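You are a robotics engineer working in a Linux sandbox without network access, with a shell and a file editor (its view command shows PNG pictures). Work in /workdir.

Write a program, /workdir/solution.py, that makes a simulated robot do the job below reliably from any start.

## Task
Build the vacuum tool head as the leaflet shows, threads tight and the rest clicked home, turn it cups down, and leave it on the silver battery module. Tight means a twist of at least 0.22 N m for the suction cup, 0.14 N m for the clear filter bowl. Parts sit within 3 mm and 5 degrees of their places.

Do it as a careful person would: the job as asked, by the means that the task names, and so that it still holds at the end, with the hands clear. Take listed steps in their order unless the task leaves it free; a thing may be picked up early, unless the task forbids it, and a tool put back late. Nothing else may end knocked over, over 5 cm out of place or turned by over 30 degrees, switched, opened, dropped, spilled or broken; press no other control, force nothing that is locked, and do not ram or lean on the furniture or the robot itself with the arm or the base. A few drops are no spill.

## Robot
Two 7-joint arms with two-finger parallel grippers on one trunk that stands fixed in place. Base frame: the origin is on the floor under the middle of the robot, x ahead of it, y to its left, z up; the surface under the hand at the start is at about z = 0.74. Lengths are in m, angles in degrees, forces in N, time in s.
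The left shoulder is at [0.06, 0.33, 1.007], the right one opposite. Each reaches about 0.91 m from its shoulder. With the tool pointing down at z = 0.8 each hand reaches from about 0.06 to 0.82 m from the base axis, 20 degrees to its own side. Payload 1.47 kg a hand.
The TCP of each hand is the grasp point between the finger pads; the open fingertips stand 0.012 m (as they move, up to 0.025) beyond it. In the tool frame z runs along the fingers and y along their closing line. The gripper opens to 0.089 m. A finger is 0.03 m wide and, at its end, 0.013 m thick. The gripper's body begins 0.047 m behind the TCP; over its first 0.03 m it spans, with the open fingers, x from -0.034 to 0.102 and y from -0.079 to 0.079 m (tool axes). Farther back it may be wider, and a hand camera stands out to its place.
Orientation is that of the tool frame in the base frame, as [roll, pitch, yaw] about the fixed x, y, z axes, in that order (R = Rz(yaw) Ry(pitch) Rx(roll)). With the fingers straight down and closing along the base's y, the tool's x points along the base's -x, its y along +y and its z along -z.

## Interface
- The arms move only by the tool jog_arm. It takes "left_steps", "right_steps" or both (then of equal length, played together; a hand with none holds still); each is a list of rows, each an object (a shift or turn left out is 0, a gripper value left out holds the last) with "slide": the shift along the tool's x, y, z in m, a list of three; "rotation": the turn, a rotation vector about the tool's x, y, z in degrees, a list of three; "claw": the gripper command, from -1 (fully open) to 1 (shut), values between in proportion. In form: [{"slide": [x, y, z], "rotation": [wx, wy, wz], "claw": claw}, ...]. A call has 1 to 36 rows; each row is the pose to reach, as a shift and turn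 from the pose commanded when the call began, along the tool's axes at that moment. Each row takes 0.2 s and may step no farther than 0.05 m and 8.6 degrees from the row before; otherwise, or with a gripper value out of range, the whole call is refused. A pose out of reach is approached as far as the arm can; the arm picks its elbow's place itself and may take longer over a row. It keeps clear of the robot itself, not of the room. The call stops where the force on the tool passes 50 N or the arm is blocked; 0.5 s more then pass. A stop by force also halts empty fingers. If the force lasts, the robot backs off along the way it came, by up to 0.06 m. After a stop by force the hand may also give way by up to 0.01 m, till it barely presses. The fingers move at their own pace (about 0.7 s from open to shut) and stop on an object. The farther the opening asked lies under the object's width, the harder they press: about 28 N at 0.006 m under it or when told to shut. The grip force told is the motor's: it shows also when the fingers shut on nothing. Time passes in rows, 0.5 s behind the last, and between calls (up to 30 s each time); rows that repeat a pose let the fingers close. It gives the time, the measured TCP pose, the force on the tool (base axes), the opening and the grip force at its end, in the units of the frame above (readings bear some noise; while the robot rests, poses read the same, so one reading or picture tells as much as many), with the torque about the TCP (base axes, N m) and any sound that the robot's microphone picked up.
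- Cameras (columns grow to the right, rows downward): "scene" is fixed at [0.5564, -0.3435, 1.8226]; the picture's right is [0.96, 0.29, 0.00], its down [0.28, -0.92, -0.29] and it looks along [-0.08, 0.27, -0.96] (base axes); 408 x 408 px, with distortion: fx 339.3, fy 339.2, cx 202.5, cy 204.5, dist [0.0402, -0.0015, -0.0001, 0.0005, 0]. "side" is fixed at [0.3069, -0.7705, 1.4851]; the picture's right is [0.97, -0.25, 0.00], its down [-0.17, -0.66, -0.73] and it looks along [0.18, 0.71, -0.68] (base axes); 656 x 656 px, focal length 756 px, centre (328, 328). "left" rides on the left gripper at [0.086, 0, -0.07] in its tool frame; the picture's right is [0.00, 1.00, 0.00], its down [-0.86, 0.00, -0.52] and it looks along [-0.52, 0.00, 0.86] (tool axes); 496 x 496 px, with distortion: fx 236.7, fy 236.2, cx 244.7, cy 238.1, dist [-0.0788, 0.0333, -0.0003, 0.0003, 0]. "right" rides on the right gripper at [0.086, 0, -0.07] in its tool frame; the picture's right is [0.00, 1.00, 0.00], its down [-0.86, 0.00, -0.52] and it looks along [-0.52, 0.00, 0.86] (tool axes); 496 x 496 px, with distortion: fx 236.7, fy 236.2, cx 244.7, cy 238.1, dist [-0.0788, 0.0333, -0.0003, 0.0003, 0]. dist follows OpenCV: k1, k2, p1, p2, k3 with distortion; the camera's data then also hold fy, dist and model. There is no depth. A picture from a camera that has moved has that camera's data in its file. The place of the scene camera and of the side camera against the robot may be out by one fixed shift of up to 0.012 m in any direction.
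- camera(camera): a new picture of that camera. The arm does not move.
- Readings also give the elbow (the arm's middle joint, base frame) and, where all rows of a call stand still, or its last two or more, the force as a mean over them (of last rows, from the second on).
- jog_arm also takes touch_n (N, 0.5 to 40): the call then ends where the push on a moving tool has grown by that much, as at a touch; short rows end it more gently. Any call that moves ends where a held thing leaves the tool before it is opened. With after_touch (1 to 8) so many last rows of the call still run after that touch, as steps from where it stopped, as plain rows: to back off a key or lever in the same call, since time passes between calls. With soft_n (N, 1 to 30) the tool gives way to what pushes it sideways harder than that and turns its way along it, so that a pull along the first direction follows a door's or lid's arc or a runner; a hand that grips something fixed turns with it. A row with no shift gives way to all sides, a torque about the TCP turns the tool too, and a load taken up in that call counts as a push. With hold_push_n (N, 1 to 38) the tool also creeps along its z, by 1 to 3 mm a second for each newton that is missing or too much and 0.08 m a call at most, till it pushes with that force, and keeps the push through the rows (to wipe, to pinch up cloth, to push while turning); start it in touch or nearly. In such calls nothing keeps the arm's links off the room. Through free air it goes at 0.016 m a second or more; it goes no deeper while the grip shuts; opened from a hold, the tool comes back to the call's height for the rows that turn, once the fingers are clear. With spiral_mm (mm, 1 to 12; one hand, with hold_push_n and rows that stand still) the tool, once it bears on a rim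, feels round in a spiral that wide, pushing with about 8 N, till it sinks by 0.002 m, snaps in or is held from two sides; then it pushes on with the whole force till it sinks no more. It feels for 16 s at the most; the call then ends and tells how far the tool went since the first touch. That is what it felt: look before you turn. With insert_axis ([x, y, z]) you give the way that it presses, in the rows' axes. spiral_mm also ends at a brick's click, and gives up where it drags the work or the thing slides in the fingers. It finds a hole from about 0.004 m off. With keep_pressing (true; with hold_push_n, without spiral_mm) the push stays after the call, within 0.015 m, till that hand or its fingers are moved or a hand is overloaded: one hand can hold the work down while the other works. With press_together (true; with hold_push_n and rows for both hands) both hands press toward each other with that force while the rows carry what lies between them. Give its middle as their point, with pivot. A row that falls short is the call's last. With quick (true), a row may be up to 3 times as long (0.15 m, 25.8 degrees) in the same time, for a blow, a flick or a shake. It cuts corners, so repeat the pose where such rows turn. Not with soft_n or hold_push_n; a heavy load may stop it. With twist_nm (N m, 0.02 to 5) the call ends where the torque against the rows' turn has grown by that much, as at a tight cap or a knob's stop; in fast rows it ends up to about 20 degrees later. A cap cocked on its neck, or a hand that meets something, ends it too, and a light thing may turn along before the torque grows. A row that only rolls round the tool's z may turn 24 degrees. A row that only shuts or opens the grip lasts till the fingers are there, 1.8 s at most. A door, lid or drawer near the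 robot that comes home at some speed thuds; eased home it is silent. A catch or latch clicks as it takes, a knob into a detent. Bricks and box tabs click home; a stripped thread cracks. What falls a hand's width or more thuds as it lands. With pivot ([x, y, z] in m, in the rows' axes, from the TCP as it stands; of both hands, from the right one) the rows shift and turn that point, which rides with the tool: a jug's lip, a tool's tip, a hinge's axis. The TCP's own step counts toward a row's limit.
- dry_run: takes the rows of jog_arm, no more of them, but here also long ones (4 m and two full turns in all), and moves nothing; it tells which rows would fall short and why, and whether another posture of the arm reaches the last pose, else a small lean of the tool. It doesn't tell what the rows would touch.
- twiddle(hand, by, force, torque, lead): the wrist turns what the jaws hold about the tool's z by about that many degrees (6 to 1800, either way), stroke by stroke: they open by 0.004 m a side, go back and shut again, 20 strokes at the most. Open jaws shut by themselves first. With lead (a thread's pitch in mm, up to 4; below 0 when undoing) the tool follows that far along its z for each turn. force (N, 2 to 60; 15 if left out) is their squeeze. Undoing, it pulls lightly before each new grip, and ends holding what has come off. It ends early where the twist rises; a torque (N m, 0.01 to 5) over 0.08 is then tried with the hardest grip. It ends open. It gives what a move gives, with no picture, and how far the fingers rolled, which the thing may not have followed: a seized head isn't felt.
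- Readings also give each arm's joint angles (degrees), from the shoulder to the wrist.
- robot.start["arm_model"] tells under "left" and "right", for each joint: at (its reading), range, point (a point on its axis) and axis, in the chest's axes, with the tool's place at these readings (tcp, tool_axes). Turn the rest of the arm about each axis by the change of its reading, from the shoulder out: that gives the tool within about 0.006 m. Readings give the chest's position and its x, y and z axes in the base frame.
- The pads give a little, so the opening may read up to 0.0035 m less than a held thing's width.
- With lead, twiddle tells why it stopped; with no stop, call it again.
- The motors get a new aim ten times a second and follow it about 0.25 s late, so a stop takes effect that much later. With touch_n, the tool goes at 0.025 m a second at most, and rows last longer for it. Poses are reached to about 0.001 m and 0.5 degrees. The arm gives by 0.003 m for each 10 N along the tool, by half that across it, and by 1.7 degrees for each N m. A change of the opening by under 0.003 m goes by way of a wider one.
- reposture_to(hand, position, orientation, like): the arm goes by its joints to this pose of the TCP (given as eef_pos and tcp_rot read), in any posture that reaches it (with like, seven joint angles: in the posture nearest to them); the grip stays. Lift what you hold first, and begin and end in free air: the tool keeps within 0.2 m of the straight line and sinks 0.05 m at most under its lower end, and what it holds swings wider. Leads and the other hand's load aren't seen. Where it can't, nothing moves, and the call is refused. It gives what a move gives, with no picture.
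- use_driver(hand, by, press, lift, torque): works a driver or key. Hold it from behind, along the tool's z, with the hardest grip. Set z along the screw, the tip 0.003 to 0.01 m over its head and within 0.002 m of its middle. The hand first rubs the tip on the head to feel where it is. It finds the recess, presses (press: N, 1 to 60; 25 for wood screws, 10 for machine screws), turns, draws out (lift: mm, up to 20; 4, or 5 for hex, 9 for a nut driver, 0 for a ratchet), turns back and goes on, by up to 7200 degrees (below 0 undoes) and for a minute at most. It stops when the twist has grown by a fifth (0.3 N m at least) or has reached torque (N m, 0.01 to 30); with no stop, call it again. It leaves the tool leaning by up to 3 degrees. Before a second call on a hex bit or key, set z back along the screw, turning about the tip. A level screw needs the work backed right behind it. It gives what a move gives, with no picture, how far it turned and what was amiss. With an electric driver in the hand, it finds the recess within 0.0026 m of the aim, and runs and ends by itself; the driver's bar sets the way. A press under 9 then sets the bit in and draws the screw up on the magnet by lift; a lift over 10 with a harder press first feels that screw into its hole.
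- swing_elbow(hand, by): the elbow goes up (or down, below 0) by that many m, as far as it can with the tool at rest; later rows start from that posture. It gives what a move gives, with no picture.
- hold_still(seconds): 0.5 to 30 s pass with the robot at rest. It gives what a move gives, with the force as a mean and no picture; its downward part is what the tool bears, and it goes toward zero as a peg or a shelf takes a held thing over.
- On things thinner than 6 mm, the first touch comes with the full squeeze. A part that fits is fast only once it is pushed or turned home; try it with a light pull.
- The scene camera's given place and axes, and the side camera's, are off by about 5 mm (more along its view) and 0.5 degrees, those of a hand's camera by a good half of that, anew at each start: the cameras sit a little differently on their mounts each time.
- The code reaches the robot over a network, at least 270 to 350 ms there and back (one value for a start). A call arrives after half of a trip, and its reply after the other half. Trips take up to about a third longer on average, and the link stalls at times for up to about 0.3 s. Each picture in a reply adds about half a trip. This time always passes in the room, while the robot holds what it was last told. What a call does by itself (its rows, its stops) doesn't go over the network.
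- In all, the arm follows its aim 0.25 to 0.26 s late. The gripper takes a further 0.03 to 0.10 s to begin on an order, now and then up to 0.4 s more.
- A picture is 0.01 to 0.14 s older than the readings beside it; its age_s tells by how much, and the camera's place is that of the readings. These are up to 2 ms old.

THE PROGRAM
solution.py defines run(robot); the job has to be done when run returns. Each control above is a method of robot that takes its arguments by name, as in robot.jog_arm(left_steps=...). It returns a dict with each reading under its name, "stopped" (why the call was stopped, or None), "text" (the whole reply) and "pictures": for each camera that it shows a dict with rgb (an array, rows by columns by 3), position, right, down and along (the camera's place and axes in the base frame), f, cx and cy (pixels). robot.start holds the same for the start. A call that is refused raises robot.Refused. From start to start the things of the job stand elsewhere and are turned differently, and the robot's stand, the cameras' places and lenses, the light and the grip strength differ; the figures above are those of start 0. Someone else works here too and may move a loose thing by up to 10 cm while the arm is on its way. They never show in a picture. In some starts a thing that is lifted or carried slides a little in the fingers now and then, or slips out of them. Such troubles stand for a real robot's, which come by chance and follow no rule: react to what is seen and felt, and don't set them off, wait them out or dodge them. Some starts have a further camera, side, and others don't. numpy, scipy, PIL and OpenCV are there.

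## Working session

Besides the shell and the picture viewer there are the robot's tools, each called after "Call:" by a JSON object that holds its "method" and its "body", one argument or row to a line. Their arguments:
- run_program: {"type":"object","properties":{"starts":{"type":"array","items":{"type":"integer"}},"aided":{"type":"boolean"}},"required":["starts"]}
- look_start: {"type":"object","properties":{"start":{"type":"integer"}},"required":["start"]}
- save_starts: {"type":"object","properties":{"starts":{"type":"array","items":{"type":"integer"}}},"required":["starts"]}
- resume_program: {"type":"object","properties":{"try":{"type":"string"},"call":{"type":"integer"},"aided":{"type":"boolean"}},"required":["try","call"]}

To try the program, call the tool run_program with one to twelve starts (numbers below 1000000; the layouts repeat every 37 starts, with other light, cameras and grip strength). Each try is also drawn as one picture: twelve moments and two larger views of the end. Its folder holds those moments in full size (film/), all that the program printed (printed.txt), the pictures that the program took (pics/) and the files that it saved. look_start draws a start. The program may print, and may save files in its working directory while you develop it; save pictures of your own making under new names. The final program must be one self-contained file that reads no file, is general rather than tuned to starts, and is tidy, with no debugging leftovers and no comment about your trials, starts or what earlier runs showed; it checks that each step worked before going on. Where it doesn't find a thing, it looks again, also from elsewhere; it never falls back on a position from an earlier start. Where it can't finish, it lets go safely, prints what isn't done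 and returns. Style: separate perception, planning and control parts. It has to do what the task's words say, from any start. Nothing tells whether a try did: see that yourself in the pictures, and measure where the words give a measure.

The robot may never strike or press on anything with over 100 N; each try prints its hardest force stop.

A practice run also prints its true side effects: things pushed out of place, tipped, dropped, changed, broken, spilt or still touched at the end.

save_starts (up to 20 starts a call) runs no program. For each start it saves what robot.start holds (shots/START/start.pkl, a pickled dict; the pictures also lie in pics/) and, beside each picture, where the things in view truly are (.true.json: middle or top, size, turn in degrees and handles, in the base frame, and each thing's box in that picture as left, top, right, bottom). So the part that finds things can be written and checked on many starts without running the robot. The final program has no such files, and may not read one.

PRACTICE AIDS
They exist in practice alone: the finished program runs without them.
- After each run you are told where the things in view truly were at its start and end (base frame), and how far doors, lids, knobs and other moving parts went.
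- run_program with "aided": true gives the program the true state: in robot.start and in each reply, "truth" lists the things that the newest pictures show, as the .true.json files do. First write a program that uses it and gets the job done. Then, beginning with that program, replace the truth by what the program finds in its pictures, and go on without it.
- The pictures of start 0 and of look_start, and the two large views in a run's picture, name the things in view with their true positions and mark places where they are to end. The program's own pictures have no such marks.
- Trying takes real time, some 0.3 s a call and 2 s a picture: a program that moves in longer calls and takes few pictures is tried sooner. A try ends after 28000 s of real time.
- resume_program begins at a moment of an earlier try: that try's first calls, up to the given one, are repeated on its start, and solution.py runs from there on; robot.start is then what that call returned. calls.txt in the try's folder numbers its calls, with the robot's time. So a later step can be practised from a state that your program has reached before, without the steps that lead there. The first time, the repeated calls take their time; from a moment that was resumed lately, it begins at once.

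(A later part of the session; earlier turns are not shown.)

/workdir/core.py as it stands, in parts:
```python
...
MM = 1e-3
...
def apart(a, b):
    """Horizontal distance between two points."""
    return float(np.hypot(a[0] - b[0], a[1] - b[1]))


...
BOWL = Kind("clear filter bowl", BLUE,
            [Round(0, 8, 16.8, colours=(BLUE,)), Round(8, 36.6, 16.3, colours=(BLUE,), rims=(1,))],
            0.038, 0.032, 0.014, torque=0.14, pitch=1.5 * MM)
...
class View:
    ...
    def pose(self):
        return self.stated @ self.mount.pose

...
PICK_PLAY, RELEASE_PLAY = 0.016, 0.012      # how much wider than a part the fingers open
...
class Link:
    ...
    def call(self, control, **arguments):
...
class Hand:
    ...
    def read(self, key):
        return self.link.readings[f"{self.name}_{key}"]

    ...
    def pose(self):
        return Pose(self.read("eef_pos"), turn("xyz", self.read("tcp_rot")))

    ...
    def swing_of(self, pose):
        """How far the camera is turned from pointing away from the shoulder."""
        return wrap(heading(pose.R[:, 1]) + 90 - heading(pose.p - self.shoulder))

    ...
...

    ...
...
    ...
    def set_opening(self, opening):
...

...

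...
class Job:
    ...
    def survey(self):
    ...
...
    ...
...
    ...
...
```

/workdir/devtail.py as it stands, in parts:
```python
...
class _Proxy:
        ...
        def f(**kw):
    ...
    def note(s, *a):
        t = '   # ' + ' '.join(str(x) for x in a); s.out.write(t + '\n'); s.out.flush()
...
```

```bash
            yaw, gap = heading(anchor.pose.p - holder.shoulder) + swing, anchor.kind.width + PICK_PLAY
            hold = grasp_pose(anchor.kind, anchor.pose.p, yaw, tilt)
            between = arms_apart(turner, poses[0], holder, hold)
            if between < 0.15 or not in_reach(holder.shoulder, hold, 0.015):
                continue
            room = clearance(hold, gap, obstacles)
            if room < 0.004:
                continue
            gaps = Body(gripper_solids(gap), hold).distance(swept).reshape(len(poses), -1).min(1)
            arc = longest_arc(free & (gaps > 0.03))
            merit = (min(arc[0] - arc[1], 170) + 400 * min(between, 0.25) + 5000 * min(room, 0.007)
                     - abs(swing) / 4 - tilt / 2)
            if arc[0] - arc[1] >= 40:
                plans.append(Tightening(turner, arc, anchor, Approach(holder, yaw, tilt, 0), merit))
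    return sorted(plans, key=lambda plan: -plan.merit)


E
sed -i 's/^from dataclasses import dataclass, field/from dataclasses import dataclass, field\nfrom itertools import product/' src/a_geometry.py
cat > src/e_control.py <<'E'
# ======================================================================================
# Control
# ======================================================================================

class Link:
    """The robot's controls, with the latest readings and the sounds heard."""

    def __init__(self, robot):
        self.robot, self.readings, self.sounds = robot, robot.start, ""

    def call(self, control, **arguments):
        try:
            self.readings = getattr(self.robot, control)(**arguments)
        except self.robot.Refused as refusal:
            raise Setback(f"{control} was refused: {refusal}") from refusal
        self.sounds += f" {self.readings.get('heard', '')}"
        return self.readings


def row(step, opening=None):
    """A jog_arm row for a step in the tool's frame."""
    fields = {"slide": step.p.tolist(), "rotation": Rotation.from_matrix(step.R).as_rotvec(degrees=True).tolist()}
    if opening is not None:
        fields["claw"] = float(np.clip(1 - 2 * opening / FULL_OPENING, -1, 1))
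    return fields


def line(start, goal, step, spin=0.0):
    """Poses along a straight line; spin is the part of the turn that goes about the vertical."""
    spun = Pose(start.p, turn("z", spin) @ start.R)
    change = spun.change_to(goal)
    count = 1 + int(max(np.linalg.norm(change[:3]) / step, (abs(spin) + np.degrees(np.linalg.norm(change[3:]))) / 8))
    poses = []
    for share in np.arange(1, count + 1) / count:
        pose = spun.varied(share * change)
        poses.append(Pose(pose.p, turn("z", (share - 1) * spin) @ pose.R))
    return poses


class Hand:
    """One arm with its gripper and camera."""

    def __init__(self, link, name):
        self.link, self.name = link, name
        self.side = 1 if name == "left" else -1
        start = link.robot.start
        self.shoulder = np.array(start["chest position"]) + start["arm_model"][name]["point"][0]
        self.parking = tool_pose((0.33, self.side * 0.48, BENCH_Z + 0.31), self.side * 30)
        self.mount, self.balance = Mount(), BENCH_RGB
        self.aim = self.pose    # estimate of the commanded pose, which rows are counted from

    # ---------------------------------------------------------------- sensing

    def read(self, key):
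        return self.link.readings[f"{self.name}_{key}"]

    @property
    def pose(self):
        return Pose(self.read("eef_pos"), turn("xyz", self.read("tcp_rot")))

    @property
    def opening(self):
        return self.read("opening")

    @property
    def body(self):
        return Body(gripper_solids(self.opening), self.pose)

    def swing_of(self, pose):
        """How far the camera is turned from pointing away from the shoulder."""
        return wrap(heading(pose.R[:, 1]) + 90 - heading(pose.p - self.shoulder))

    def push(self):
        """The mean upward force on the resting tool."""
        return self.link.call("hold_still", seconds=0.8)[f"{self.name}_mean force"][2]

    def twist(self, samples=8):
        """The mean torque on the resting tool against a tightening turn."""
        return float(np.mean([self.link.call("hold_still", seconds=0.5)[f"{self.name}_wrist_torque"][2]
                              for _ in range(samples)]))

    def view_of(self, picture):
        balance = bench_colour(picture["rgb"])
        self.balance = self.balance if balance is None else balance
        return View(picture, self.mount, self.balance, self.opening)

    def look(self):
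        return self.view_of(self.link.robot.camera(camera=self.name)["pictures"][self.name])

    # ---------------------------------------------------------------- moving

    def play(self, steps, opening=None, **options):
        """Plays steps from the commanded pose as one call; tells why they were stopped, if they were."""
        stopped = self.link.call("jog_arm", **{f"{self.name}_steps": [row(step, opening) for step in steps]},
                                 **options)["stopped"]
        meant = self.aim @ steps[-1]
        error = meant.change_to(self.pose)
        arrived = not stopped and np.linalg.norm(error[:3]) < 2 * MM and np.linalg.norm(error[3:]) < 0.02
        self.aim = meant.varied(0.4 * error) if arrived else self.pose
        return stopped

    def follow(self, poses, opening=None, **options):
        """Moves through the poses, one for each row."""
        for first in range(0, len(poses), 20):
            back = self.aim.inverse()
            stopped = self.play([back @ pose for pose in poses[first:first + 20]], opening, **options)
            if stopped or np.linalg.norm(self.pose.p - poses[first:first + 20][-1].p) > 0.012:
                return stopped or "it fell short"
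        return None

    def move(self, goal, opening=None, step=0.025, **options):
        return self.follow(line(self.aim, goal, step), opening, **options)

    def feel_to(self, goal, force=4.0, step=0.004):
        """Moves slowly toward the goal; tells whether a touch ended the move."""
        return bool(self.move(goal, step=step, touch_n=force))

    def settle(self, goal):
        """Moves to a goal close by, and corrects what is left sideways."""
        for _ in range(3):
            if self.follow(line(self.aim, goal, 0.004) + [goal], touch_n=5):
                raise Setback(f"the {self.name} hand met something")
            if apart(self.pose.p, goal.p) < 0.5 * MM:
                return

    def rise(self, height=None):
        goal = overhead(self.aim) if height is None else self.aim.shifted(UP * height)
        stopped = goal.p[2] > self.aim.p[2] + MM and self.move(goal, step=0.015)
        if stopped:
            raise Setback(f"the {self.name} hand was stopped on its way up: {stopped}")

    def travel(self, goal, opening=None):
        """Goes up, across at a safe height, turning the way that the wrist allows, and feels its way down."""
        self.rise()
        up, over = self.aim, overhead(goal)
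        spin = (self.swing_of(over) - self.swing_of(up)
                + wrap(heading(over.p - self.shoulder) - heading(up.p - self.shoulder)))
        stopped = self.follow(line(up, over, 0.03, spin), opening)
        if not stopped and over.p[2] > goal.p[2] + MM:
            stopped = self.move(goal, step=0.01, touch_n=6)
        if not stopped and np.linalg.norm(self.pose.p - goal.p) > 0.004:
            stopped = self.move(goal)
        if stopped or np.linalg.norm(self.pose.p - goal.p) > 0.004:
            raise Setback(f"the {self.name} hand did not get there: {stopped or 'it fell short'}")

    def reposture(self, goal):
        """Goes by the joints, in free air, into the posture with the elbow up."""
        like = [-self.side * heading(goal.p - self.shoulder), 0, 0, 110, 0, 70, 0]
        self.link.call("reposture_to", hand=self.name, position=goal.p.tolist(), like=[float(x) for x in like],
                       orientation=Rotation.from_matrix(goal.R).as_euler("xyz", degrees=True).tolist())
        self.aim = self.pose

    def park(self):
        if np.linalg.norm(self.pose.p - self.parking.p) > 0.02:
            self.travel(self.parking)

    def roll(self, degrees, step=22.0, pitch=0.0, **options):
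        """Turns about the tool's axis, following a thread; tells why it was stopped, if it was."""
        calls = 1 + int(abs(degrees) / min(160, 30 * step))
        count = 1 + int(abs(degrees) / calls / step)
        angles = np.arange(1, count + 1) * degrees / calls / count
        for _ in range(calls):
            stopped = self.play([Pose(UP * pitch * angle / 360, turn("z", angle)) for angle in angles], **options)
            if stopped:
                return stopped
        return None

    def set_opening(self, opening):
        self.play([Pose()], opening)

    def grasp(self, width):
        """Shuts the fingers and makes sure that they hold something that wide."""
        self.set_opening(0)
        if not self.holds(width):
            raise Setback(f"the {self.name} hand shut to {self.opening / MM:.0f} mm instead of {width / MM:.0f}")

    def holds(self, width):
        return -0.0045 < self.opening - width < 0.003


@dataclass
class Grip:
    """A part in a hand; held is its pose in the tool frame."""
    hand: Hand
    kind: Kind
    held: Pose

    @property
    def pose(self):
        return self.hand.pose @ self.held

    @property
    def body(self):
        return Body(self.kind.solids, self.pose)

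    @property
    def height(self):
        """Of the part's foot over the bench, in millimetres."""
        return (self.pose.p[2] - BENCH_Z) / MM

    def tool_at(self, foot, yaw):
        """The tool pose that stands the part upright on a point."""
        return Pose(foot, turn("z", yaw)) @ self.held.inverse()

    def check(self):
        if not self.hand.holds(self.kind.width):
            raise Setback(f"the {self.kind.name} is no longer in the hand")


E
cat > src/f_job.py <<'E'
# ======================================================================================
# The job
# ======================================================================================

class Scene:
    """What is known of the things on the bench."""

    def __init__(self):
        self.seats = leaflet_seats()
        self.frame = self.module = self.leaflet = self.bench = None
        self.parts = []

    def seated(self, seat, frame=None):
        return Part(seat.kind, (frame or self.frame) @ Pose(seat.point(seat.height)))

    def assembly_at(self, frame):
        return [Body(FRAME, frame)] + [self.seated(seat, frame).body for seat in self.seats if seat.height]

    @property
    def fixtures(self):
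        return self.assembly_at(self.frame) + [Body(MODULE, self.module)]

    def obstacles(self, but=None):
        loose = [part.body for part in self.parts if part is not but]
        return self.fixtures + loose + ([self.leaflet] if self.leaflet else [])

    def loose(self, kind):
        return [part for part in self.parts if part.kind is kind]

    def missing(self, kind):
        return sum(seat.kind is kind and not seat.height for seat in self.seats) - len(self.loose(kind))

    def track_frame(self, view, blockers=()):
        """Follows the frame through small moves; tells whether it is still about where it was."""
        blockers = [*blockers, *(part.body for part in self.parts), Body(MODULE, self.module)]
        for reaches in ((6, 4, 2.5, 1.5), (20, 14, 9, 6, 4, 2.5, 1.5)):
            fit = fit_model([view], self.assembly_at, self.frame, PLANAR, reaches, blockers)
            note('frame', self.frame.change_to(fit.pose)[[0, 1, 5]] * 1000, '%.2f' % fit.support, fit.count)  # DEV
            if fit.support > 0.5 and fit.count > 100:
                self.frame = fit.pose
                return True
        return False

    def update_parts(self, views, fallen=False):
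        """Forgets the parts whose places are bare and looks for those that are missing."""
        finder = PartFinder(views, self.fixtures)
        self.parts = [part for part in self.parts if not finder.is_gone(part)]
        found = distinct([part for kind in KINDS if self.missing(kind) > 0 for part in finder.find(kind, fallen)])
        for part in found:
            if self.missing(part.kind) > 0 and len(distinct(self.parts + [part])) > len(distinct(self.parts)):
                self.parts.append(part)
                note('found', part.kind.name, part.middle * 1000, '%.2f' % part.score, part.pose.R[:, 2])  # DEV


class Job:
    def __init__(self, robot):
        self.link = Link(robot)
        self.left, self.right = self.hands = Hand(self.link, "left"), Hand(self.link, "right")
        self.scene = Scene()
        self.grip = None

    def other(self, hand):
        return self.right if hand is self.left else self.left

    # ---------------------------------------------------------------- looking

    def wide_views(self, hand):
        places = [(0.47, 0.33), (0.66, 0.26), (0.55, 0.07)] if hand is self.left else [(0.47, -0.33), (0.6, -0.1)]
        self.other(hand).park()
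        views = []
        for x, y in places:
            place = np.array([x, y, BENCH_Z + 0.31])
            hand.travel(tool_pose(place, heading(place - hand.shoulder), 25), FULL_OPENING)
            views.append(hand.look())
        return views

    def views_around(self, hand, point):
        views = []
        outward = heading(point - hand.shoulder)
        for swing, tilt in ((-85, 0), (0, 25), (85, 0)):
            pose = tool_pose((*point[:2], TRAVEL_Z), outward + swing, tilt)
            pose = pose.shifted(-turn("z", outward + swing)[:, 0] * 0.025)
            while not in_reach(hand.shoulder, pose, 0.025):
                pose = pose.shifted(-turn("z", outward)[:, 0] * 0.01)
            hand.travel(pose, FULL_OPENING)
            views.append(hand.look())
        return views

    def survey(self):
        scene, start = self.scene, self.link.robot.start["pictures"]
        views = {hand: [hand.view_of(start[hand.name])] if hand.name in start else [] for hand in self.hands}
        for hand in self.hands:
            hand.reposture(hand.parking)
        for hand in (self.right, self.left):
            views[hand] += self.wide_views(hand)
            scene.frame = scene.frame or search_frame(views[hand], scene.assembly_at)
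            close = self.views_around(hand, scene.frame.p)
            fit = calibrate(close + views[hand][-1:], scene.assembly_at, scene.frame)
            note('calibrated', hand.name, hand.mount.pose.p * 1000, fit.pose.p * 1000, fit.pose.yaw, fit.support)  # DEV
            scene.frame = fit.pose
        wide = views[self.left] + views[self.right]
        scene.module = search_module(wide)
        scene.bench = bare_bench(wide)
        scene.leaflet = search_leaflet(wide, scene.bench, scene.fixtures)
        scene.update_parts(wide)

    def look_again(self):
        """Finds the frame and all loose parts anew."""
        scene = self.scene
        views = self.wide_views(self.right) + self.wide_views(self.left)
        fit = fit_model(views, scene.assembly_at, scene.frame, PLANAR, (4, 3, 2, 1.5))
        scene.frame = fit.pose if fit.support > 0.5 else search_frame(views, scene.assembly_at) or scene.frame
        scene.parts = []
        scene.update_parts(views, fallen=True)

    # ---------------------------------------------------------------- fetching parts

    def ways_to_take(self, parts, hands, tilts):
        """Pairs of a part and an approach to it, the easiest first."""
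        ways = []
        for part, hand in product(parts, hands):
            way = best_approach(hand, lambda yaw, tilt: grasp_pose(part.kind, part.pose.p, yaw, tilt),
                                part.kind.width + PICK_PLAY, self.scene.obstacles(but=part), tilts)
            if way:
                way.cost += np.linalg.norm(hand.pose.p - part.pose.p)
                ways.append((part, way))
        return sorted(ways, key=lambda pair: pair[1].cost)

    def take(self, part, way):
        """Looks at the part once more from just above, and picks it up."""
        scene, hand, kind = self.scene, way.hand, part.kind
        note('TAKE', kind.name, hand.name, part.pose.p * 1000, 'yaw %.0f tilt %.0f cost %.2f' % (way.yaw, way.tilt, way.cost))  # DEV
        self.other(hand).park()
        hand.travel(grasp_pose(kind, part.pose.p, way.yaw, way.tilt).shifted(UP * HOVER), kind.width + PICK_PLAY)
        view = hand.look()
        seen = PartFinder([view], scene.fixtures).refine(part, (6, 4, 2.5, 1.5))
        note('seen', (seen.pose.p - part.pose.p)[:2] * 1000, '%.2f' % seen.score)  # DEV
        scene.update_parts([view])
        if seen.score < 0.4 or part not in scene.parts:
            raise Setback(f"the {kind.name} is not where it was")
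        grasp = grasp_pose(kind, seen.pose.p, way.yaw, way.tilt)
        if clearance(grasp, kind.width + PICK_PLAY, scene.obstacles(but=part)) < 0.5 * MM:
            raise Setback(f"something is in the way of the {kind.name}")
        above = grasp.shifted(UP * 0.04)
        if hand.follow(line(hand.aim, above, 0.004) + line(above, grasp, 0.005) + [grasp], touch_n=5):
            raise Setback(f"the fingers met something at the {kind.name}")
        hand.grasp(kind.width)
        held = hand.pose.inverse() @ Pose(seen.pose.p, turn("z", way.yaw))
        held.p[1] = 0
        scene.parts.remove(part)
        self.grip = Grip(hand, kind, held)
        hand.rise()

    def refit_grip(self, view):
        """Measures how the part sits in the fingers now."""
        grip = self.grip
        grip.check()
        fit = fit_in_hand(view, grip.kind, grip.held)
        change = grip.held.change_to(fit.pose)
        note('in hand', change[:3] * 1000, 'tilt %.1f' % np.degrees(change[4]), '%.2f' % fit.support, fit.count)  # DEV
        if fit.support < 0.4:
            raise Setback(f"the {grip.kind.name} sits askew in the fingers")
        if np.linalg.norm(change[:3]) > 1.5 * MM:
            grip.held = Pose(fit.pose.p, grip.held.R)

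    def set_down(self, takers, near):
        """Stands the held part on a free spot where one of the takers can get it from straight above."""
        scene, grip = self.scene, self.grip
        hand, kind, opening = grip.hand, grip.kind, grip.kind.width + RELEASE_PLAY
        for spot in free_spots(scene.bench, scene.obstacles(), near):
            if any(in_reach(taker.shoulder, grasp_pose(kind, spot, 0), 0.03) for taker in takers):
                way = best_approach(hand, lambda yaw, _: grip.tool_at(spot, yaw), opening, scene.obstacles())
                if way and way.cost < 0.5:
                    break
        else:
            raise Trouble(f"there is no room to put the {kind.name} down")
        note('SET DOWN', spot * 1000, way.yaw)  # DEV
        hand.travel(grip.tool_at(spot + UP * HOVER, way.yaw))
        grip.check()
        hand.feel_to(grip.tool_at(spot - UP * 0.006, way.yaw), force=3)
        grip.check()
        scene.parts.append(Part(kind, Pose((*grip.pose.p[:2], BENCH_Z))))
        self.release()

    def release(self):
        hand, kind, self.grip = self.grip.hand, self.grip.kind, None
        hand.set_opening(kind.width + RELEASE_PLAY)
        hand.rise()

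    def fetch(self, seat):
        """Gets a part for the seat into a hand that reaches the seat, held from straight above."""
        scene, kind = self.scene, seat.kind
        over_seat = grasp_pose(kind, scene.frame(seat.point(seat.mouth)), 0)
        takers = [hand for hand in self.hands if in_reach(hand.shoulder, over_seat, 0.015)]
        takers = takers or [max(self.hands, key=lambda hand: spare_reach(hand.shoulder, over_seat))]
        standing = [part for part in scene.loose(kind) if part.upright]
        direct = self.ways_to_take(standing, takers, (0,))
        if not direct:
            relayed = self.ways_to_take(standing, self.hands, (0, 15, 25, 35, 45))
            if not relayed:
                raise Setback(f"no {kind.name} can be reached")
            part, way = relayed[0]
            self.take(part, way)
            self.set_down(takers, (part.pose.p + scene.frame.p) / 2)
            direct = self.ways_to_take(scene.parts[-1:], takers, (0,))
            if not direct:
                raise Setback(f"the {kind.name} cannot be reached from above")
        self.take(*direct[0])

    # ---------------------------------------------------------------- fitting parts

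    def tool_over(self, seat, height, yaw):
        return self.grip.tool_at(self.scene.frame(seat.point(height)), yaw)

    def lower_into(self, seat, yaw):
        """Lines the held part up with its seat and feels its way down till it rests there."""
        grip, hand, rest = self.grip, self.grip.hand, seat.home + seat.thread
        for _ in range(3):
            hand.travel(self.tool_over(seat, max(seat.mouth + 18, 62), yaw))
            view = hand.look()
            self.refit_grip(view)
            if not self.scene.track_frame(view, [grip.body]):
                raise Setback("the frame is not where it was")
            hand.settle(self.tool_over(seat, seat.mouth + 4, yaw))
            self.link.sounds, before = "", np.inf
            while grip.height > rest + 1.5 and grip.height < before - 1:
                before = grip.height
                hand.feel_to(self.tool_over(seat, rest - 4, yaw), force=3, step=0.002)
                grip.check()
            note('rests at %.1f of %.1f' % (grip.height, rest), self.link.sounds)  # DEV
            if grip.height < rest + 2.5 or "snap" in self.link.sounds:
                return
        raise Setback(f"the {seat.kind.name} does not go in")

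    def is_fast(self, hand):
        """Tries what the hand holds with a light pull."""
        start = hand.aim
        pushed = hand.push()
        hand.move(start.shifted(UP * (1.6 + pushed / 2) * MM))
        pull = -hand.push()
        hand.move(start.shifted(UP * pushed / 2 * MM))
        note('pull %.1f after push %.1f' % (pull, pushed))  # DEV
        return pull > 1.0

    def click_home(self):
        hand = self.grip.hand
        for _ in range(3):
            if "snap" in self.link.sounds:
                return
            hand.feel_to(hand.aim.shifted(-UP * 0.006), force=7, step=0.001)
            note('pressed to %.1f' % self.grip.height, self.link.sounds)  # DEV
        if "snap" not in self.link.sounds and not self.is_fast(hand):
            raise Setback(f"the {self.grip.kind.name} does not click home")

    def place(self, seat):
        """Puts the held part on its seat: clicked home, or with its thread started."""
        grip, hand, kind = self.grip, self.grip.hand, seat.kind
        obstacles, opening = self.scene.obstacles(), kind.width + RELEASE_PLAY
        if kind.torque:
            poses = turning_poses(hand, lambda yaw: self.tool_over(seat, seat.home + seat.thread, yaw))
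            arc = longest_arc([clearance(pose, opening, obstacles) > 0.003 for pose in poses])
            self.lower_into(seat, heading(poses[0].p - hand.shoulder) + arc[0])
            hand.roll(arc[0] - arc[1], 12, kind.pitch)
            note('arc', arc)  # DEV
            if not self.is_fast(hand):
                raise Setback(f"the thread of the {kind.name} has not caught")
            seat.height = seat.home + seat.thread - kind.pitch / MM * (arc[0] - arc[1]) / 360
        else:
            way = best_approach(hand, lambda yaw, _: self.tool_over(seat, seat.home, yaw), opening, obstacles)
            if way is None:
                raise Setback(f"there is no way to the seat of the {kind.name}")
            self.lower_into(seat, way.yaw)
            if kind.clicks:
                self.click_home()
            seat.height = seat.home
        self.release()

    # ---------------------------------------------------------------- tightening

    def anchors_for(self, seat):
        """What the other hand can hold the frame by: the studs far from the seat, or their cups."""
        scene, anchors = self.scene, []
        for stud in scene.seats:
            if stud.kind is CUP and apart(stud.at, seat.at) > 100:
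                bare = Part(BARE_STUD, scene.frame @ Pose(stud.point(PLATE_TOP)))
                anchors.append(scene.seated(stud) if stud.height else bare)
        return anchors

    def close_on(self, hand, part, yaw, tilt, play):
        """Brings the open fingers around something on the frame, looking at the frame on the way."""
        scene = self.scene
        on_frame = scene.frame.inverse() @ part.pose
        hand.travel(grasp_pose(part.kind, part.pose.p, yaw, tilt).shifted(UP * HOVER), part.kind.width + play)
        if not scene.track_frame(hand.look(), [self.other(hand).body]):
            raise Setback("the frame is not where it was")
        grasp = grasp_pose(part.kind, scene.frame(on_frame.p), yaw, tilt)
        above = grasp.shifted(UP * 0.035)
        if hand.follow(line(hand.aim, above, 0.004) + line(above, grasp, 0.005) + [grasp], touch_n=5):
            raise Setback(f"the fingers met something at the {part.kind.name}")

    def tighten(self, seat):
        scene, kind = self.scene, seat.kind
        part = scene.seated(seat)
        plans = plan_tightening(part, self.anchors_for(seat), self.hands, scene.obstacles())
        if not plans:
            raise Trouble(f"the hands cannot both get at the frame to tighten the {kind.name}")
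        plan = plans[0]
        turner, holder = plan.turner, plan.hold.hand
        note('TIGHTEN', kind.name, seat.at, turner.name, plan.arc, plan.anchor.pose.p * 1000, plan.hold.yaw, plan.hold.tilt, plan.merit)  # DEV
        turner.park()
        self.close_on(holder, plan.anchor, plan.hold.yaw, plan.hold.tilt, PICK_PLAY)
        holder.grasp(plan.anchor.kind.width)
        self.close_on(turner, scene.seated(seat), heading(part.pose.p - turner.shoulder) + plan.arc[0], 0, RELEASE_PLAY)
        self.screw_down(turner, seat, plan.arc)
        turner.set_opening(kind.width + RELEASE_PLAY)
        holder.set_opening(plan.anchor.kind.width + PICK_PLAY)
        turner.rise()
        holder.rise()


E
cat > build.sh <<'E'
#!/bin/bash
# build.sh [experiment file]: src -> core.py (no DEV lines); solution.py = src + experiment + dev harness
cd /workdir; cat src/[a-g]_*.py > _dev.py; grep -v '# DEV$' _dev.py > core.py; cat _dev.py $1 devtail.py > solution.py; python3 -m py_compile solution.py
E
python3 - <<'E'
s=open('/workdir/devtail.py').read()
s=s[:s.index('def snapshot')]+s[s.index('def tr('):]
s=s.replace("'left j', 'right j', 'stops so'","'left j', 'right j', 'stops so', 'stopped in'").replace("' | '.join(ex))","' | '.join(ex) + ' ' + str(r['stopped'] or '')[:70])").replace("('call', 'jog', 'follow',","('call', 'play', 'follow', 'experiment',")
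s=s.replace("_main = globals().get('experiment', run)","_main = globals().get('experiment') or run")
open('/workdir/devtail.py','w').write(s)
E
cat > e6.py <<'E'
def screw_down(self,hand,seat,arc):
    robot=self.link.robot; kind=seat.kind; total=0
    for stroke in range(12):
        hand.roll(-(arc[0]-hand.swing_of(hand.pose))); hand.grasp(kind.width); y=hand.swing_of(hand.pose)
        st=hand.roll(arc[0]-arc[1]-30,6,kind.pitch,twist_nm=0.1); total+=y-hand.swing_of(hand.pose)
        note('stroke',total,'Fz %.1f'%hand.push()); tr(robot,kind.name,near=hand.pose.p)
        if st: break
        hand.set_opening(kind.width+RELEASE_PLAY)
    out=[]
    for k in range(12):
        hand.roll(2.5,1,kind.pitch); t=hand.twist(5); y=[x['yaw'] for x in robot.log[-1][2]['truth'] if x['name']==kind.name and apart(x['centre'],hand.pose.p)<0.02]
        out.append('%.0f:%s:%.2f%s'%(hand.pose.yaw,y,t,self.link.sounds.strip())); self.link.sounds=''
    note('TWIST',*out); robot.camera(camera='side'); seat.height=seat.home
Job.screw_down=screw_down
def experiment(robot):
    j=Job(robot); j.survey(); S=j.scene.seats
    for i in (1,6,9,10,13):
        j.fetch(S[i]); j.place(S[i])
        if i==1: j.tighten(S[i])
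    j.tighten(S[10]); j.tighten(S[13])
E
./build.sh e6.py; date
```

```text
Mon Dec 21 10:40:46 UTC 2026
```

Call:
{"method": "run_program", "body": {
  "starts": [0],
  "aided": true
}}

```text
start 0: the program ran to its end; ended at 1006 s after 527 calls; force stops 0; side effects: none; picture: runs/017_start0/film.png
truly, at the start (base frame, m): silver battery module top [0.56, -0.35, 0.837], turned -90.0 degrees; tool head frame middle [0.49, -0.02, 0.778], turned -90.0 degrees; red spacer middle [0.631, 0.162, 0.76], turned -143.0 degrees; red spacer middle [0.498, 0.241, 0.76], turned -104.0 degrees; red spacer middle [0.475, 0.125, 0.76], turned 179.0 degrees; red spacer middle [0.678, -0.097, 0.76], turned -131.0 degrees; white filter middle [0.623, -0.053, 0.752], turned 139.0 degrees; suction cup middle [0.437, 0.267, 0.758], turned -175.0 degrees; suction cup middle [0.579, 0.222, 0.758], turned -112.0 degrees; suction cup middle [0.67, 0.036, 0.758], turned -37.0 degrees; suction cup middle [0.469, 0.354, 0.758], turned -162.0 degrees; clear filter bowl middle [0.401, 0.088, 0.759], turned -24.0 degrees; yellow ejector middle [0.574, 0.307, 0.757], turned -49.0 degrees; black silencer middle [0.586, -0.153, 0.752], turned -110.0 degrees; orange tipped sensor middle [0.615, 0.114, 0.758], turned -66.0 degrees; orange tipped sensor middle [0.399, -0.004, 0.758], turned 128.0 degrees
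truly, at the end (base frame, m): silver battery module top [0.56, -0.35, 0.837], turned -90.0 degrees; tool head frame middle [0.484, -0.018, 0.778], turned -95.0 degrees; red spacer middle [0.631, 0.162, 0.76], turned -143.0 degrees; red spacer middle [0.512, -0.103, 0.787], turned -138.0 degrees; red spacer middle [0.457, 0.066, 0.787], turned 170.0 degrees; red spacer middle [0.678, -0.097, 0.76], turned -131.0 degrees; white filter middle [0.623, -0.053, 0.752], turned 139.0 degrees; suction cup middle [0.437, 0.267, 0.758], turned -175.0 degrees; suction cup middle [0.511, -0.103, 0.825], turned 146.0 degrees; suction cup middle [0.457, 0.066, 0.825], turned 73.0 degrees; suction cup middle [0.469, 0.354, 0.758], turned -162.0 degrees; clear filter bowl middle [0.486, 0.008, 0.786], turned -175.0 degrees; yellow ejector middle [0.574, 0.307, 0.757], turned -49.0 degrees; black silencer middle [0.586, -0.153, 0.752], turned -110.0 degrees; orange tipped sensor middle [0.615, 0.114, 0.758], turned -66.0 degrees; orange tipped sensor middle [0.399, -0.004, 0.758], turned 128.0 degrees
cpu 34
```

```bash
cd /workdir; grep '#' runs/017_start0/trace.txt | grep -v found | cut -c1-330; tail -3 runs/017_start0/trace.txt | cut -c1-250
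```

```text
   # calibrated right [ 0.84 -0.14 -1.31] [489.56 -20.64 740.  ] -89.90195380670842 0.8916605710983276
   # calibrated left [ 0.97  0.99 -7.65] [489.23 -19.82 740.  ] -89.86373556032125 0.9022963047027588
   # TAKE clear filter bowl left [400.34  87.36 740.  ] yaw -35 tilt 0 cost 0.24
   # seen [0.42 0.3 ] 0.91
   # in hand [ 0.57 -0.02 -0.44] tilt 0.1 0.64 183
   # frame [-0.18  0.06 -0.22] 0.88 413
   # rests at 32.0 of 31.6  
   # arc (np.int64(150), np.int64(-150))
   # pull 2.8 after push -0.0
   # TIGHTEN clear filter bowl (-26, 0) left (np.int64(60), np.int64(-30)) [ 455.23 -101.83  767.  ] 30.00312835256676 55 197.5
   # frame [ -2.42  -1.15 -50.61] 0.86 709
   # frame [-0.01  0.8   2.63] 0.88 650
   # stroke 60.13705046340908 Fz 0.2
   # bowl [0.489, 0.006, 0.789] y124.0 t0 [0.77, 0.808]
   # stroke 120.03286800889651 Fz 0.2
   # bowl [0.488, 0.006, 0.789] y64.0 t0 [0.77, 0.808]
   # stroke 180.08643330431778 Fz 0.1
   # bowl [0.488, 0.006, 0.789] y5.0 t0 [0.77, 0.808]
   # stroke 239.89701601590394 Fz 0.3
   # bowl [0.488, 0.006, 0.788] y-55.0 t0 [0.769, 0.807]
   # stroke 300.1146229743789 Fz 3.1
   # bowl [0.489, 0.006, 0.788] y-115.0 t0 [0.769, 0.807]
   # stroke 360.19928726804966 Fz 0.4
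   # bowl [0.488, 0.006, 0.788] y-175.0 t0 [0.769, 0.807]
   # stroke 420.44417600420303 Fz -0.0
   # bowl [0.488, 0.006, 0.788] y125.0 t0 [0.769, 0.807]
   # stroke 480.75062465984365 Fz 0.2
   # bowl [0.488, 0.006, 0.787] y66.0 t0 [0.768, 0.806]
   # stroke 540.88869794741 Fz -0.0
   # bowl [0.488, 0.006, 0.787] y6.0 t0 [0.768, 0.806]
   # stroke 600.7227480108384 Fz 0.3
   # bowl [0.488, 0.006, 0.787] y-54.0 t0 [0.768, 0.806]
   # stroke 660.7039751670866 Fz 2.5
   # bowl [0.489, 0.005, 0.787] y-113.0 t0 [0.768, 0.806]
   # stroke 720.7869961935627 Fz 0.1
   # bowl [0.489, 0.006, 0.786] y-173.0 t0 [0.767, 0.805]
   # TWIST -40:[-173.0]:-0.01 -42:[-173.0]:-0.02 -45:[-173.0]:0.01 -47:[-173.0]:0.01 -50:[-173.0]:0.01 -52:[-173.0]:-0.00 -55:[-173.0]:0.01 -57:[-173.0]:-0.01 -60:[-173.0]:0.01 -62:[-173.0]:-0.00 -65:[-173.0]:0.00 -67:[-173.0]:-0.00
   # TAKE red spacer left [473.95 125.61 740.  ] yaw -26 tilt 0 cost 0.22
   # seen [ 0.19 -0.14] 0.67
   # in hand [ 0.98  0.03 -0.52] tilt -0.1 0.92 83
   # frame [-0.2   0.33  1.05] 0.90 615
   # rests at 27.0 of 27.0   
   # TAKE red spacer left [496.22 241.13 740.  ] yaw -11 tilt 0 cost 0.25
   # seen [ 0.74 -0.13] 0.50
   # in hand [ 0.58  0.01 -0.3 ] tilt 0.0 0.98 90
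   # frame [-0.18 -0.31  0.97] 0.80 371
   # rests at 27.0 of 27.0   
   # TAKE suction cup left [669.48  36.36 740.  ] yaw -26 tilt 0 cost 0.27
   # seen [ 0.47 -0.74] 0.84
   # in hand [-0.22  0.13  0.04] tilt 0.0 0.81 216
   # frame [-0.05  0.31 -1.59] 0.91 270
   # rests at 71.6 of 72.0  
   # arc (np.int64(150), np.int64(-150))
   # pull 2.7 after push -0.0
   # TAKE suction cup left [577.9  222.82 740.  ] yaw -12 tilt 0 cost 0.26
   # seen [ 0.21 -0.24] 0.79
   # in hand [ 0.44 -0.11 -0.13] tilt -0.2 0.86 216
   # frame [-1.73  1.03 -6.32] 0.85 540
   # rests at 74.1 of 72.0   
   # arc (np.int64(150), np.int64(-150))
   # pull 2.8 after push -2.6
   # TIGHTEN suction cup (-82, -34) left (np.int64(150), np.int64(-20)) [446.25 -98.87 767.  ] 30.89995015366706 40 285.0
   # frame [  0.3   0.3 -10.6] 0.91 864
   # frame [-0.25  1.28 -1.93] 0.93 600
   # stroke 140.03381287837237 Fz 2.5
   # cup [0.455, 0.066, 0.828] y22.0 t0 [0.81, 0.846]
   # stroke 280.20317863958013 Fz 0.1
   # cup [0.455, 0.066, 0.828] y-118.0 t0 [0.81, 0.846]
   # stroke 420.4831073375945 Fz 0.2
   # cup [0.455, 0.066, 0.827] y102.0 t0 [0.809, 0.845]
   # stroke 560.119901437912 Fz -0.1
   # cup [0.455, 0.066, 0.827] y-38.0 t0 [0.809, 0.845]
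   # stroke 700.0463186715282 Fz -0.2
   # cup [0.455, 0.066, 0.826] y-179.0 t0 [0.808, 0.844]
   # stroke 839.9689797698095 Fz 0.1
   # cup [0.456, 0.067, 0.826] y42.0 t0 [0.808, 0.844]
   # stroke 979.7755807507522 Fz 0.4
   # cup [0.455, 0.067, 0.826] y-98.0 t0 [0.808, 0.844]
   # stroke 1119.9257416365144 Fz 0.2
   # cup [0.456, 0.066, 0.825] y122.0 t0 [0.807, 0.843]
   # stroke 1139.3185406080725 Fz 0.2
   # cup [0.456, 0.066, 0.825] y102.0 t0 [0.807, 0.843]
   # TWIST 95:[100.0]:0.05 92:[97.0]:0.06 90:[95.0]:0.06 87:[92.0]:0.05 85:[90.0]:0.07 82:[87.0]:0.12 80:[85.0]:0.11 77:[83.0]:0.16 75:[80.0]:0.23 72:[79.0]:0.23 70:[77.0]:0.24 68:[77.0]:0.23
   # TIGHTEN suction cup (82, 34) right (np.int64(30), np.int64(-150)) [455.84  66.86 807.  ] -33.59841813867428 25 292.5
   # frame [-0.28 -0.3   5.22] 0.84 836
   # frame [ -0.78  -1.01 -11.24] 0.79 710
   # stroke 150.13495678027914 Fz 3.3
   # cup [0.512, -0.102, 0.829] y-85.0 t0 [0.811, 0.847]
   # stroke 300.0316342055346 Fz 0.7
   # cup [0.512, -0.102, 0.829] y125.0 t0 [0.811, 0.847]
   # stroke 449.90119113462333 Fz 0.6
   # cup [0.512, -0.102, 0.828] y-25.0 t0 [0.81, 0.846]
   # stroke 599.843579149048 Fz 2.7
   # cup [0.512, -0.102, 0.828] y-175.0 t0 [0.809, 0.846]
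   # stroke 750.1746436208754 Fz 3.5
   # cup [0.512, -0.102, 0.827] y34.0 t0 [0.809, 0.845]
   # stroke 900.3493029286807 Fz 0.4
   # cup [0.512, -0.103, 0.827] y-116.0 t0 [0.808, 0.845]
   # stroke 1050.5884129622625 Fz -0.1
   # cup [0.511, -0.103, 0.826] y94.0 t0 [0.808, 0.844]
   # stroke 1200.6096434501333 Fz -0.0
   # cup [0.511, -0.103, 0.825] y-56.0 t0 [0.807, 0.844]
   # stroke 1336.5398653365573 Fz 0.3
   # cup [0.511, -0.103, 0.825] y168.0 t0 [0.807, 0.843]
   # TWIST -81:[165.0]:0.03 -84:[163.0]:0.04 -86:[161.0]:0.04 -89:[158.0]:0.04 -91:[156.0]:0.08 -94:[154.0]:0.09 -96:[151.0]:0.12 -99:[149.0]:0.14 -101:[148.0]:0.12 -104:[147.0]:0.09 -106:[147.0]:0.14 -109:[146.0]:0.22
525 l jog_arm tighten>set_opening  t=1002 p[450.3  70.3 842.1] r[-179.7, -25.0, -33.6] F[ 0.   0.1 -0.1] T[0.0, 0.0, -0.02] o55.8 g0  
526 r jog_arm tighten>rise>move  t=1004 p[ 510.9 -103.1  909.5] r[179.9, -0.1, -109.1] F[-0.1  0.  -1. ] T[-0.01, 0.0, -0.01] o52.0 g0  
527 l jog_arm tighten>rise>move  t=1006 p[450.1  69.7 910.3] r[-179.7, -25.1, -33.6] F[ 0.5  0.1 -0.2] T[-0.01, -0.03, 0.03] o55.8 g0  
```

```bash
cd /workdir
cat > e6.py <<'E'
def rel(robot,kind,p):
    T=robot.log[-1][2]['truth']; f=[x['yaw'] for x in T if 'frame' in x['name']]
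    y=[x['yaw'] for x in T if x['name']==kind.name and apart(x['centre'],p)<0.02]
    return '%d/%d'%((y[0]-f[0])%360,f[0]) if y and f else '?'
def screw_down(self,hand,seat,arc):
    robot=self.link.robot; kind=seat.kind; total=0
    for stroke in range(20):
        hand.roll(-(arc[0]-hand.swing_of(hand.pose))); hand.grasp(kind.width); y=hand.swing_of(hand.pose)
        fast=total+arc[0]-arc[1]<(500 if kind is BOWL else 950)
        st=hand.roll(arc[0]-arc[1],22 if fast else 5,kind.pitch,twist_nm=0.1); total+=y-hand.swing_of(hand.pose)
        g=hand.read('grip_force'); o=hand.opening
        hand.set_opening(kind.width+RELEASE_PLAY)
        if st and not fast: break
    note('total',total,'grip',g,o,rel(robot,kind,hand.pose.p))
    for thr in (0.12,0.16,0.2,0.24,0.28,0.33,0.4,0.5):
        if hand.swing_of(hand.pose)-arc[1]<30 or hand.opening>kind.width+0.005:
            hand.set_opening(kind.width+RELEASE_PLAY); hand.roll(-(arc[0]-hand.swing_of(hand.pose))); hand.grasp(kind.width)
        y=hand.swing_of(hand.pose); st=hand.roll(24,1.5,kind.pitch,twist_nm=thr); t0=hand.read('wrist_torque')[2]
        note('thr',thr,'stop',bool(st),'turned %.1f'%(y-hand.swing_of(hand.pose)),'t0',t0,'t %.2f'%hand.twist(3),rel(robot,kind,hand.pose.p),self.link.sounds.strip()); self.link.sounds=''
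        if not st and thr>0.2: break
    hand.set_opening(kind.width+RELEASE_PLAY); hand.roll(-((arc[0]+arc[1])/2-hand.swing_of(hand.pose)))
    r=self.link.call('twiddle',hand=hand.name,by=30,force=60,torque=0.4,lead=kind.pitch/MM); hand.aim=hand.pose
    note('twiddle',{k:v for k,v in r.items() if not k.startswith(('left','right','chest','truth','text','pic'))},rel(robot,kind,hand.pose.p))
    seat.height=seat.home
Job.screw_down=screw_down
def experiment(robot):
    j=Job(robot); j.survey(); S=j.scene.seats
    for i in (6,10,1):
        j.fetch(S[i]); j.place(S[i])
        if i!=6: j.tighten(S[i])
E
./build.sh e6.py
```

```text
(no output)
```

Call:
{"method": "run_program", "body": {
  "starts": [1,6,20,34],
  "aided": true
}}

```text
start 1: the program crashed; ended at 381 s after 172 calls; force stops 0; side effects: th bowl is still touched; picture: runs/018_start1/film.png
truly, at the start (base frame, m): silver battery module top [0.56, -0.3, 0.837], turned -90.0 degrees; tool head frame middle [0.473, -0.018, 0.778], turned -93.0 degrees; red spacer middle [0.537, 0.36, 0.76], turned 23.0 degrees; red spacer middle [0.798, 0.248, 0.76], turned -50.0 degrees; red spacer middle [0.45, 0.122, 0.76], turned -67.0 degrees; red spacer middle [0.585, 0.345, 0.76], turned 25.0 degrees; white filter middle [0.512, 0.139, 0.752], turned -66.0 degrees; suction cup middle [0.466, 0.286, 0.758], turned 87.0 degrees; suction cup middle [0.541, 0.422, 0.758], turned 122.0 degrees; suction cup middle [0.655, -0.021, 0.758], turned 98.0 degrees; suction cup middle [0.642, 0.273, 0.758], turned 12.0 degrees; clear filter bowl middle [0.449, 0.224, 0.759], turned -47.0 degrees; yellow ejector middle [0.735, 0.266, 0.757], turned -70.0 degrees; black silencer middle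 [0.571, -0.066, 0.752], turned -12.0 degrees; orange tipped sensor middle [0.826, 0.292, 0.758], turned 45.0 degrees; orange tipped sensor middle [0.617, 0.211, 0.758], turned -55.0 degrees
truly, at the end (base frame, m): silver battery module top [0.56, -0.3, 0.837], turned -90.0 degrees; tool head frame middle [0.459, -0.02, 0.778], turned -103.0 degrees; red spacer middle [0.537, 0.36, 0.76], turned 23.0 degrees; red spacer middle [0.798, 0.248, 0.76], turned -50.0 degrees; red spacer middle [0.444, 0.068, 0.787], turned -44.0 degrees; red spacer middle [0.585, 0.345, 0.76], turned 25.0 degrees; white filter middle [0.512, 0.139, 0.752], turned -66.0 degrees; suction cup middle [0.466, 0.286, 0.758], turned 87.0 degrees; suction cup middle [0.541, 0.422, 0.758], turned 122.0 degrees; suction cup middle [0.444, 0.068, 0.825], turned -154.0 degrees; suction cup middle [0.642, 0.273, 0.758], turned 12.0 degrees; clear filter bowl middle [0.465, 0.006, 0.793], turned -102.0 degrees; yellow ejector middle [0.735, 0.266, 0.757], turned -70.0 degrees; black silencer middle [0.571, -0.066, 0.752], turned -12.0 degrees; orange tipped sensor middle [0.826, 0.292, 0.758], turned 45.0 degrees; orange tipped sensor middle [0.617, 0.211, 0.758], turned -55.0 degrees
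cpu 26
Traceback (most recent call last):
  File "solution.py", line 1492, in run
    try: _main(p)
         ~~~~~^^^
  File "solution.py", line 1460, in experiment
    j.fetch(S[i]); j.place(S[i])
                   ~~~~~~~^^^^^^
  File "solution.py", line 1377, in place
    raise Setback(f"the thread of the {kind.name} has not caught")
<run_path>.Setback: the thread of the clear filter bowl has not caught

start 6: the program crashed; ended at 165 s after 64 calls; force stops 0; side effects: none; picture: runs/018_start6/film.png
truly, at the start (base frame, m): silver battery module top [0.56, -0.2, 0.837], turned -90.0 degrees; tool head frame middle [0.567, 0.117, 0.778], turned -139.0 degrees; red spacer middle [0.706, 0.468, 0.76], turned 120.0 degrees; red spacer middle [0.78, 0.398, 0.76], turned 35.0 degrees; red spacer middle [0.516, 0.304, 0.76], turned 160.0 degrees; red spacer middle [0.395, 0.415, 0.76], turned 153.0 degrees; white filter middle [0.769, 0.058, 0.752], turned 12.0 degrees; suction cup middle [0.52, 0.38, 0.758], turned 124.0 degrees; suction cup middle [0.435, 0.344, 0.758], turned 112.0 degrees; suction cup middle [0.561, 0.529, 0.758], turned -7.0 degrees; suction cup middle [0.598, 0.403, 0.758], turned 124.0 degrees; clear filter bowl middle [0.448, 0.438, 0.759], turned -175.0 degrees; yellow ejector middle [0.729, 0.071, 0.757], turned 10.0 degrees; black silencer middle [0.556, 0.311, 0.752], turned 10.0 degrees; orange tipped sensor middle [0.703, -0.019, 0.758], turned -43.0 degrees; orange tipped sensor middle [0.767, 0.222, 0.758], turned 111.0 degrees
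truly, at the end (base frame, m): silver battery module top [0.56, -0.2, 0.837], turned -90.0 degrees; tool head frame middle [0.545, 0.131, 0.778], turned -155.0 degrees; red spacer middle [0.706, 0.468, 0.76], turned 120.0 degrees; red spacer middle [0.78, 0.398, 0.76], turned 35.0 degrees; red spacer middle [0.604, 0.197, 0.787], turned 133.0 degrees; red spacer middle [0.395, 0.415, 0.76], turned 153.0 degrees; white filter middle [0.769, 0.058, 0.752], turned 12.0 degrees; suction cup middle [0.605, 0.197, 0.829], turned -46.0 degrees; suction cup middle [0.435, 0.344, 0.758], turned 112.0 degrees; suction cup middle [0.561, 0.529, 0.758], turned -7.0 degrees; suction cup middle [0.598, 0.403, 0.758], turned 124.0 degrees; clear filter bowl middle [0.448, 0.438, 0.759], turned -175.0 degrees; yellow ejector middle [0.729, 0.071, 0.757], turned 10.0 degrees; black silencer middle [0.556, 0.311, 0.752], turned 10.0 degrees; orange tipped sensor middle [0.703, -0.019, 0.758], turned -43.0 degrees; orange tipped sensor middle [0.767, 0.222, 0.758], turned 111.0 degrees
cpu 23
Traceback (most recent call last):
  File "solution.py", line 1492, in run
    try: _main(p)
         ~~~~~^^^
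  File "solution.py", line 1461, in experiment
    if i!=6: j.tighten(S[i])
             ~~~~~~~~~^^^^^^
  File "solution.py", line 1422, in tighten
    self.close_on(holder, plan.anchor, plan.hold.yaw, plan.hold.tilt, PICK_PLAY)
    ~~~~~~~~~~~~~^^^^^^^^^^^^^^^^^^^^^^^^^^^^^^^^^^^^^^^^^^^^^^^^^^^^^^^^^^^^^^^
  File "solution.py", line 1406, in close_on
    raise Setback("the frame is not where it was")
<run_path>.Setback: the frame is not where it was

start 20: the program crashed; ended at 350 s after 156 calls; force stops 0; side effects: none; picture: runs/018_start20/film.png
truly, at the start (base frame, m): silver battery module top [0.61, -0.25, 0.837], turned -90.0 degrees; tool head frame middle [0.599, 0.051, 0.778], turned -1.0 degrees; red spacer middle [0.491, 0.214, 0.76], turned 4.0 degrees; red spacer middle [0.674, 0.367, 0.76], turned 7.0 degrees; red spacer middle [0.467, 0.298, 0.76], turned -17.0 degrees; red spacer middle [0.774, 0.417, 0.76], turned -172.0 degrees; white filter middle [0.528, 0.362, 0.752], turned -75.0 degrees; suction cup middle [0.754, 0.071, 0.758], turned 162.0 degrees; suction cup middle [0.669, 0.159, 0.758], turned 142.0 degrees; suction cup middle [0.726, 0.241, 0.758], turned -6.0 degrees; suction cup middle [0.595, 0.402, 0.758], turned -68.0 degrees; clear filter bowl middle [0.614, 0.275, 0.759], turned 65.0 degrees; yellow ejector middle [0.795, -0.067, 0.757], turned 158.0 degrees; black silencer middle [0.739, 0.348, 0.752], turned 77.0 degrees; orange tipped sensor middle [0.74, -0.102, 0.758], turned 52.0 degrees; orange tipped sensor middle [0.807, 0.009, 0.758], turned -85.0 degrees
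truly, at the end (base frame, m): silver battery module top [0.61, -0.25, 0.837], turned -90.0 degrees; tool head frame middle [0.598, 0.046, 0.778], turned -8.0 degrees; red spacer middle [0.512, 0.025, 0.787], turned -23.0 degrees; red spacer middle [0.674, 0.367, 0.76], turned 7.0 degrees; red spacer middle [0.467, 0.298, 0.76], turned -17.0 degrees; red spacer middle [0.774, 0.417, 0.76], turned -172.0 degrees; white filter middle [0.528, 0.362, 0.752], turned -75.0 degrees; suction cup middle [0.754, 0.071, 0.758], turned 162.0 degrees; suction cup middle [0.512, 0.024, 0.825], turned -123.0 degrees; suction cup middle [0.726, 0.241, 0.758], turned -6.0 degrees; suction cup middle [0.595, 0.402, 0.758], turned -68.0 degrees; clear filter bowl middle [0.572, 0.05, 0.79], turned 53.0 degrees; yellow ejector middle [0.795, -0.067, 0.757], turned 158.0 degrees; black silencer middle [0.739, 0.348, 0.752], turned 77.0 degrees; orange tipped sensor middle [0.74, -0.102, 0.758], turned 52.0 degrees; orange tipped sensor middle [0.807, 0.009, 0.758], turned -85.0 degrees
cpu 28
Traceback (most recent call last):
  File "solution.py", line 1492, in run
    try: _main(p)
         ~~~~~^^^
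  File "solution.py", line 1461, in experiment
    if i!=6: j.tighten(S[i])
             ~~~~~~~~~^^^^^^
  File "solution.py", line 1417, in tighten
    raise Trouble(f"the hands cannot both get at the frame to tighten the {kind.name}")
<run_path>.Trouble: the hands cannot both get at the frame to tighten the clear filter bowl

start 34: the program ran to its end; ended at 580 s after 280 calls; force stops 0; side effects: none; picture: runs/018_start34/film.png
truly, at the start (base frame, m): silver battery module top [0.46, -0.25, 0.837], turned -90.0 degrees; tool head frame middle [0.376, 0.066, 0.778], turned 0.0 degrees; red spacer middle [0.554, 0.415, 0.76], turned -109.0 degrees; red spacer middle [0.394, 0.259, 0.76], turned 88.0 degrees; red spacer middle [0.356, 0.309, 0.76], turned 57.0 degrees; red spacer middle [0.425, 0.323, 0.76], turned -22.0 degrees; white filter middle [0.311, 0.233, 0.752], turned -17.0 degrees; suction cup middle [0.636, 0.391, 0.758], turned -17.0 degrees; suction cup middle [0.352, 0.384, 0.758], turned 74.0 degrees; suction cup middle [0.538, 0.134, 0.758], turned 38.0 degrees; suction cup middle [0.451, 0.236, 0.758], turned 148.0 degrees; clear filter bowl middle [0.674, -0.022, 0.759], turned -14.0 degrees; yellow ejector middle [0.458, 0.145, 0.757], turned 114.0 degrees; black silencer middle [0.553, 0.258, 0.752], turned -17.0 degrees; orange tipped sensor middle [0.579, 0.187, 0.758], turned -8.0 degrees; orange tipped sensor middle [0.661, -0.069, 0.758], turned -57.0 degrees
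truly, at the end (base frame, m): tool head frame middle [0.379, 0.068, 0.778], turned -11.0 degrees; red spacer middle [0.554, 0.415, 0.76], turned -109.0 degrees; red spacer middle [0.293, 0.05, 0.787], turned 47.0 degrees; red spacer middle [0.356, 0.309, 0.76], turned 57.0 degrees; red spacer middle [0.425, 0.323, 0.76], turned -22.0 degrees; white filter middle [0.311, 0.233, 0.752], turned -17.0 degrees; suction cup middle [0.636, 0.391, 0.758], turned -17.0 degrees; suction cup middle [0.352, 0.384, 0.758], turned 74.0 degrees; suction cup middle [0.538, 0.134, 0.758], turned 38.0 degrees; suction cup middle [0.292, 0.05, 0.825], turned -137.0 degrees; clear filter bowl middle [0.354, 0.073, 0.786], turned 16.0 degrees; yellow ejector middle [0.458, 0.145, 0.757], turned 114.0 degrees; black silencer middle [0.553, 0.258, 0.752], turned -17.0 degrees; orange tipped sensor middle [0.579, 0.187, 0.758], turned -8.0 degrees; orange tipped sensor middle [0.661, -0.069, 0.758], turned -57.0 degrees; silver battery module middle [0.46, -0.25, 0.794], turned -90.0 degrees
cpu 29
```

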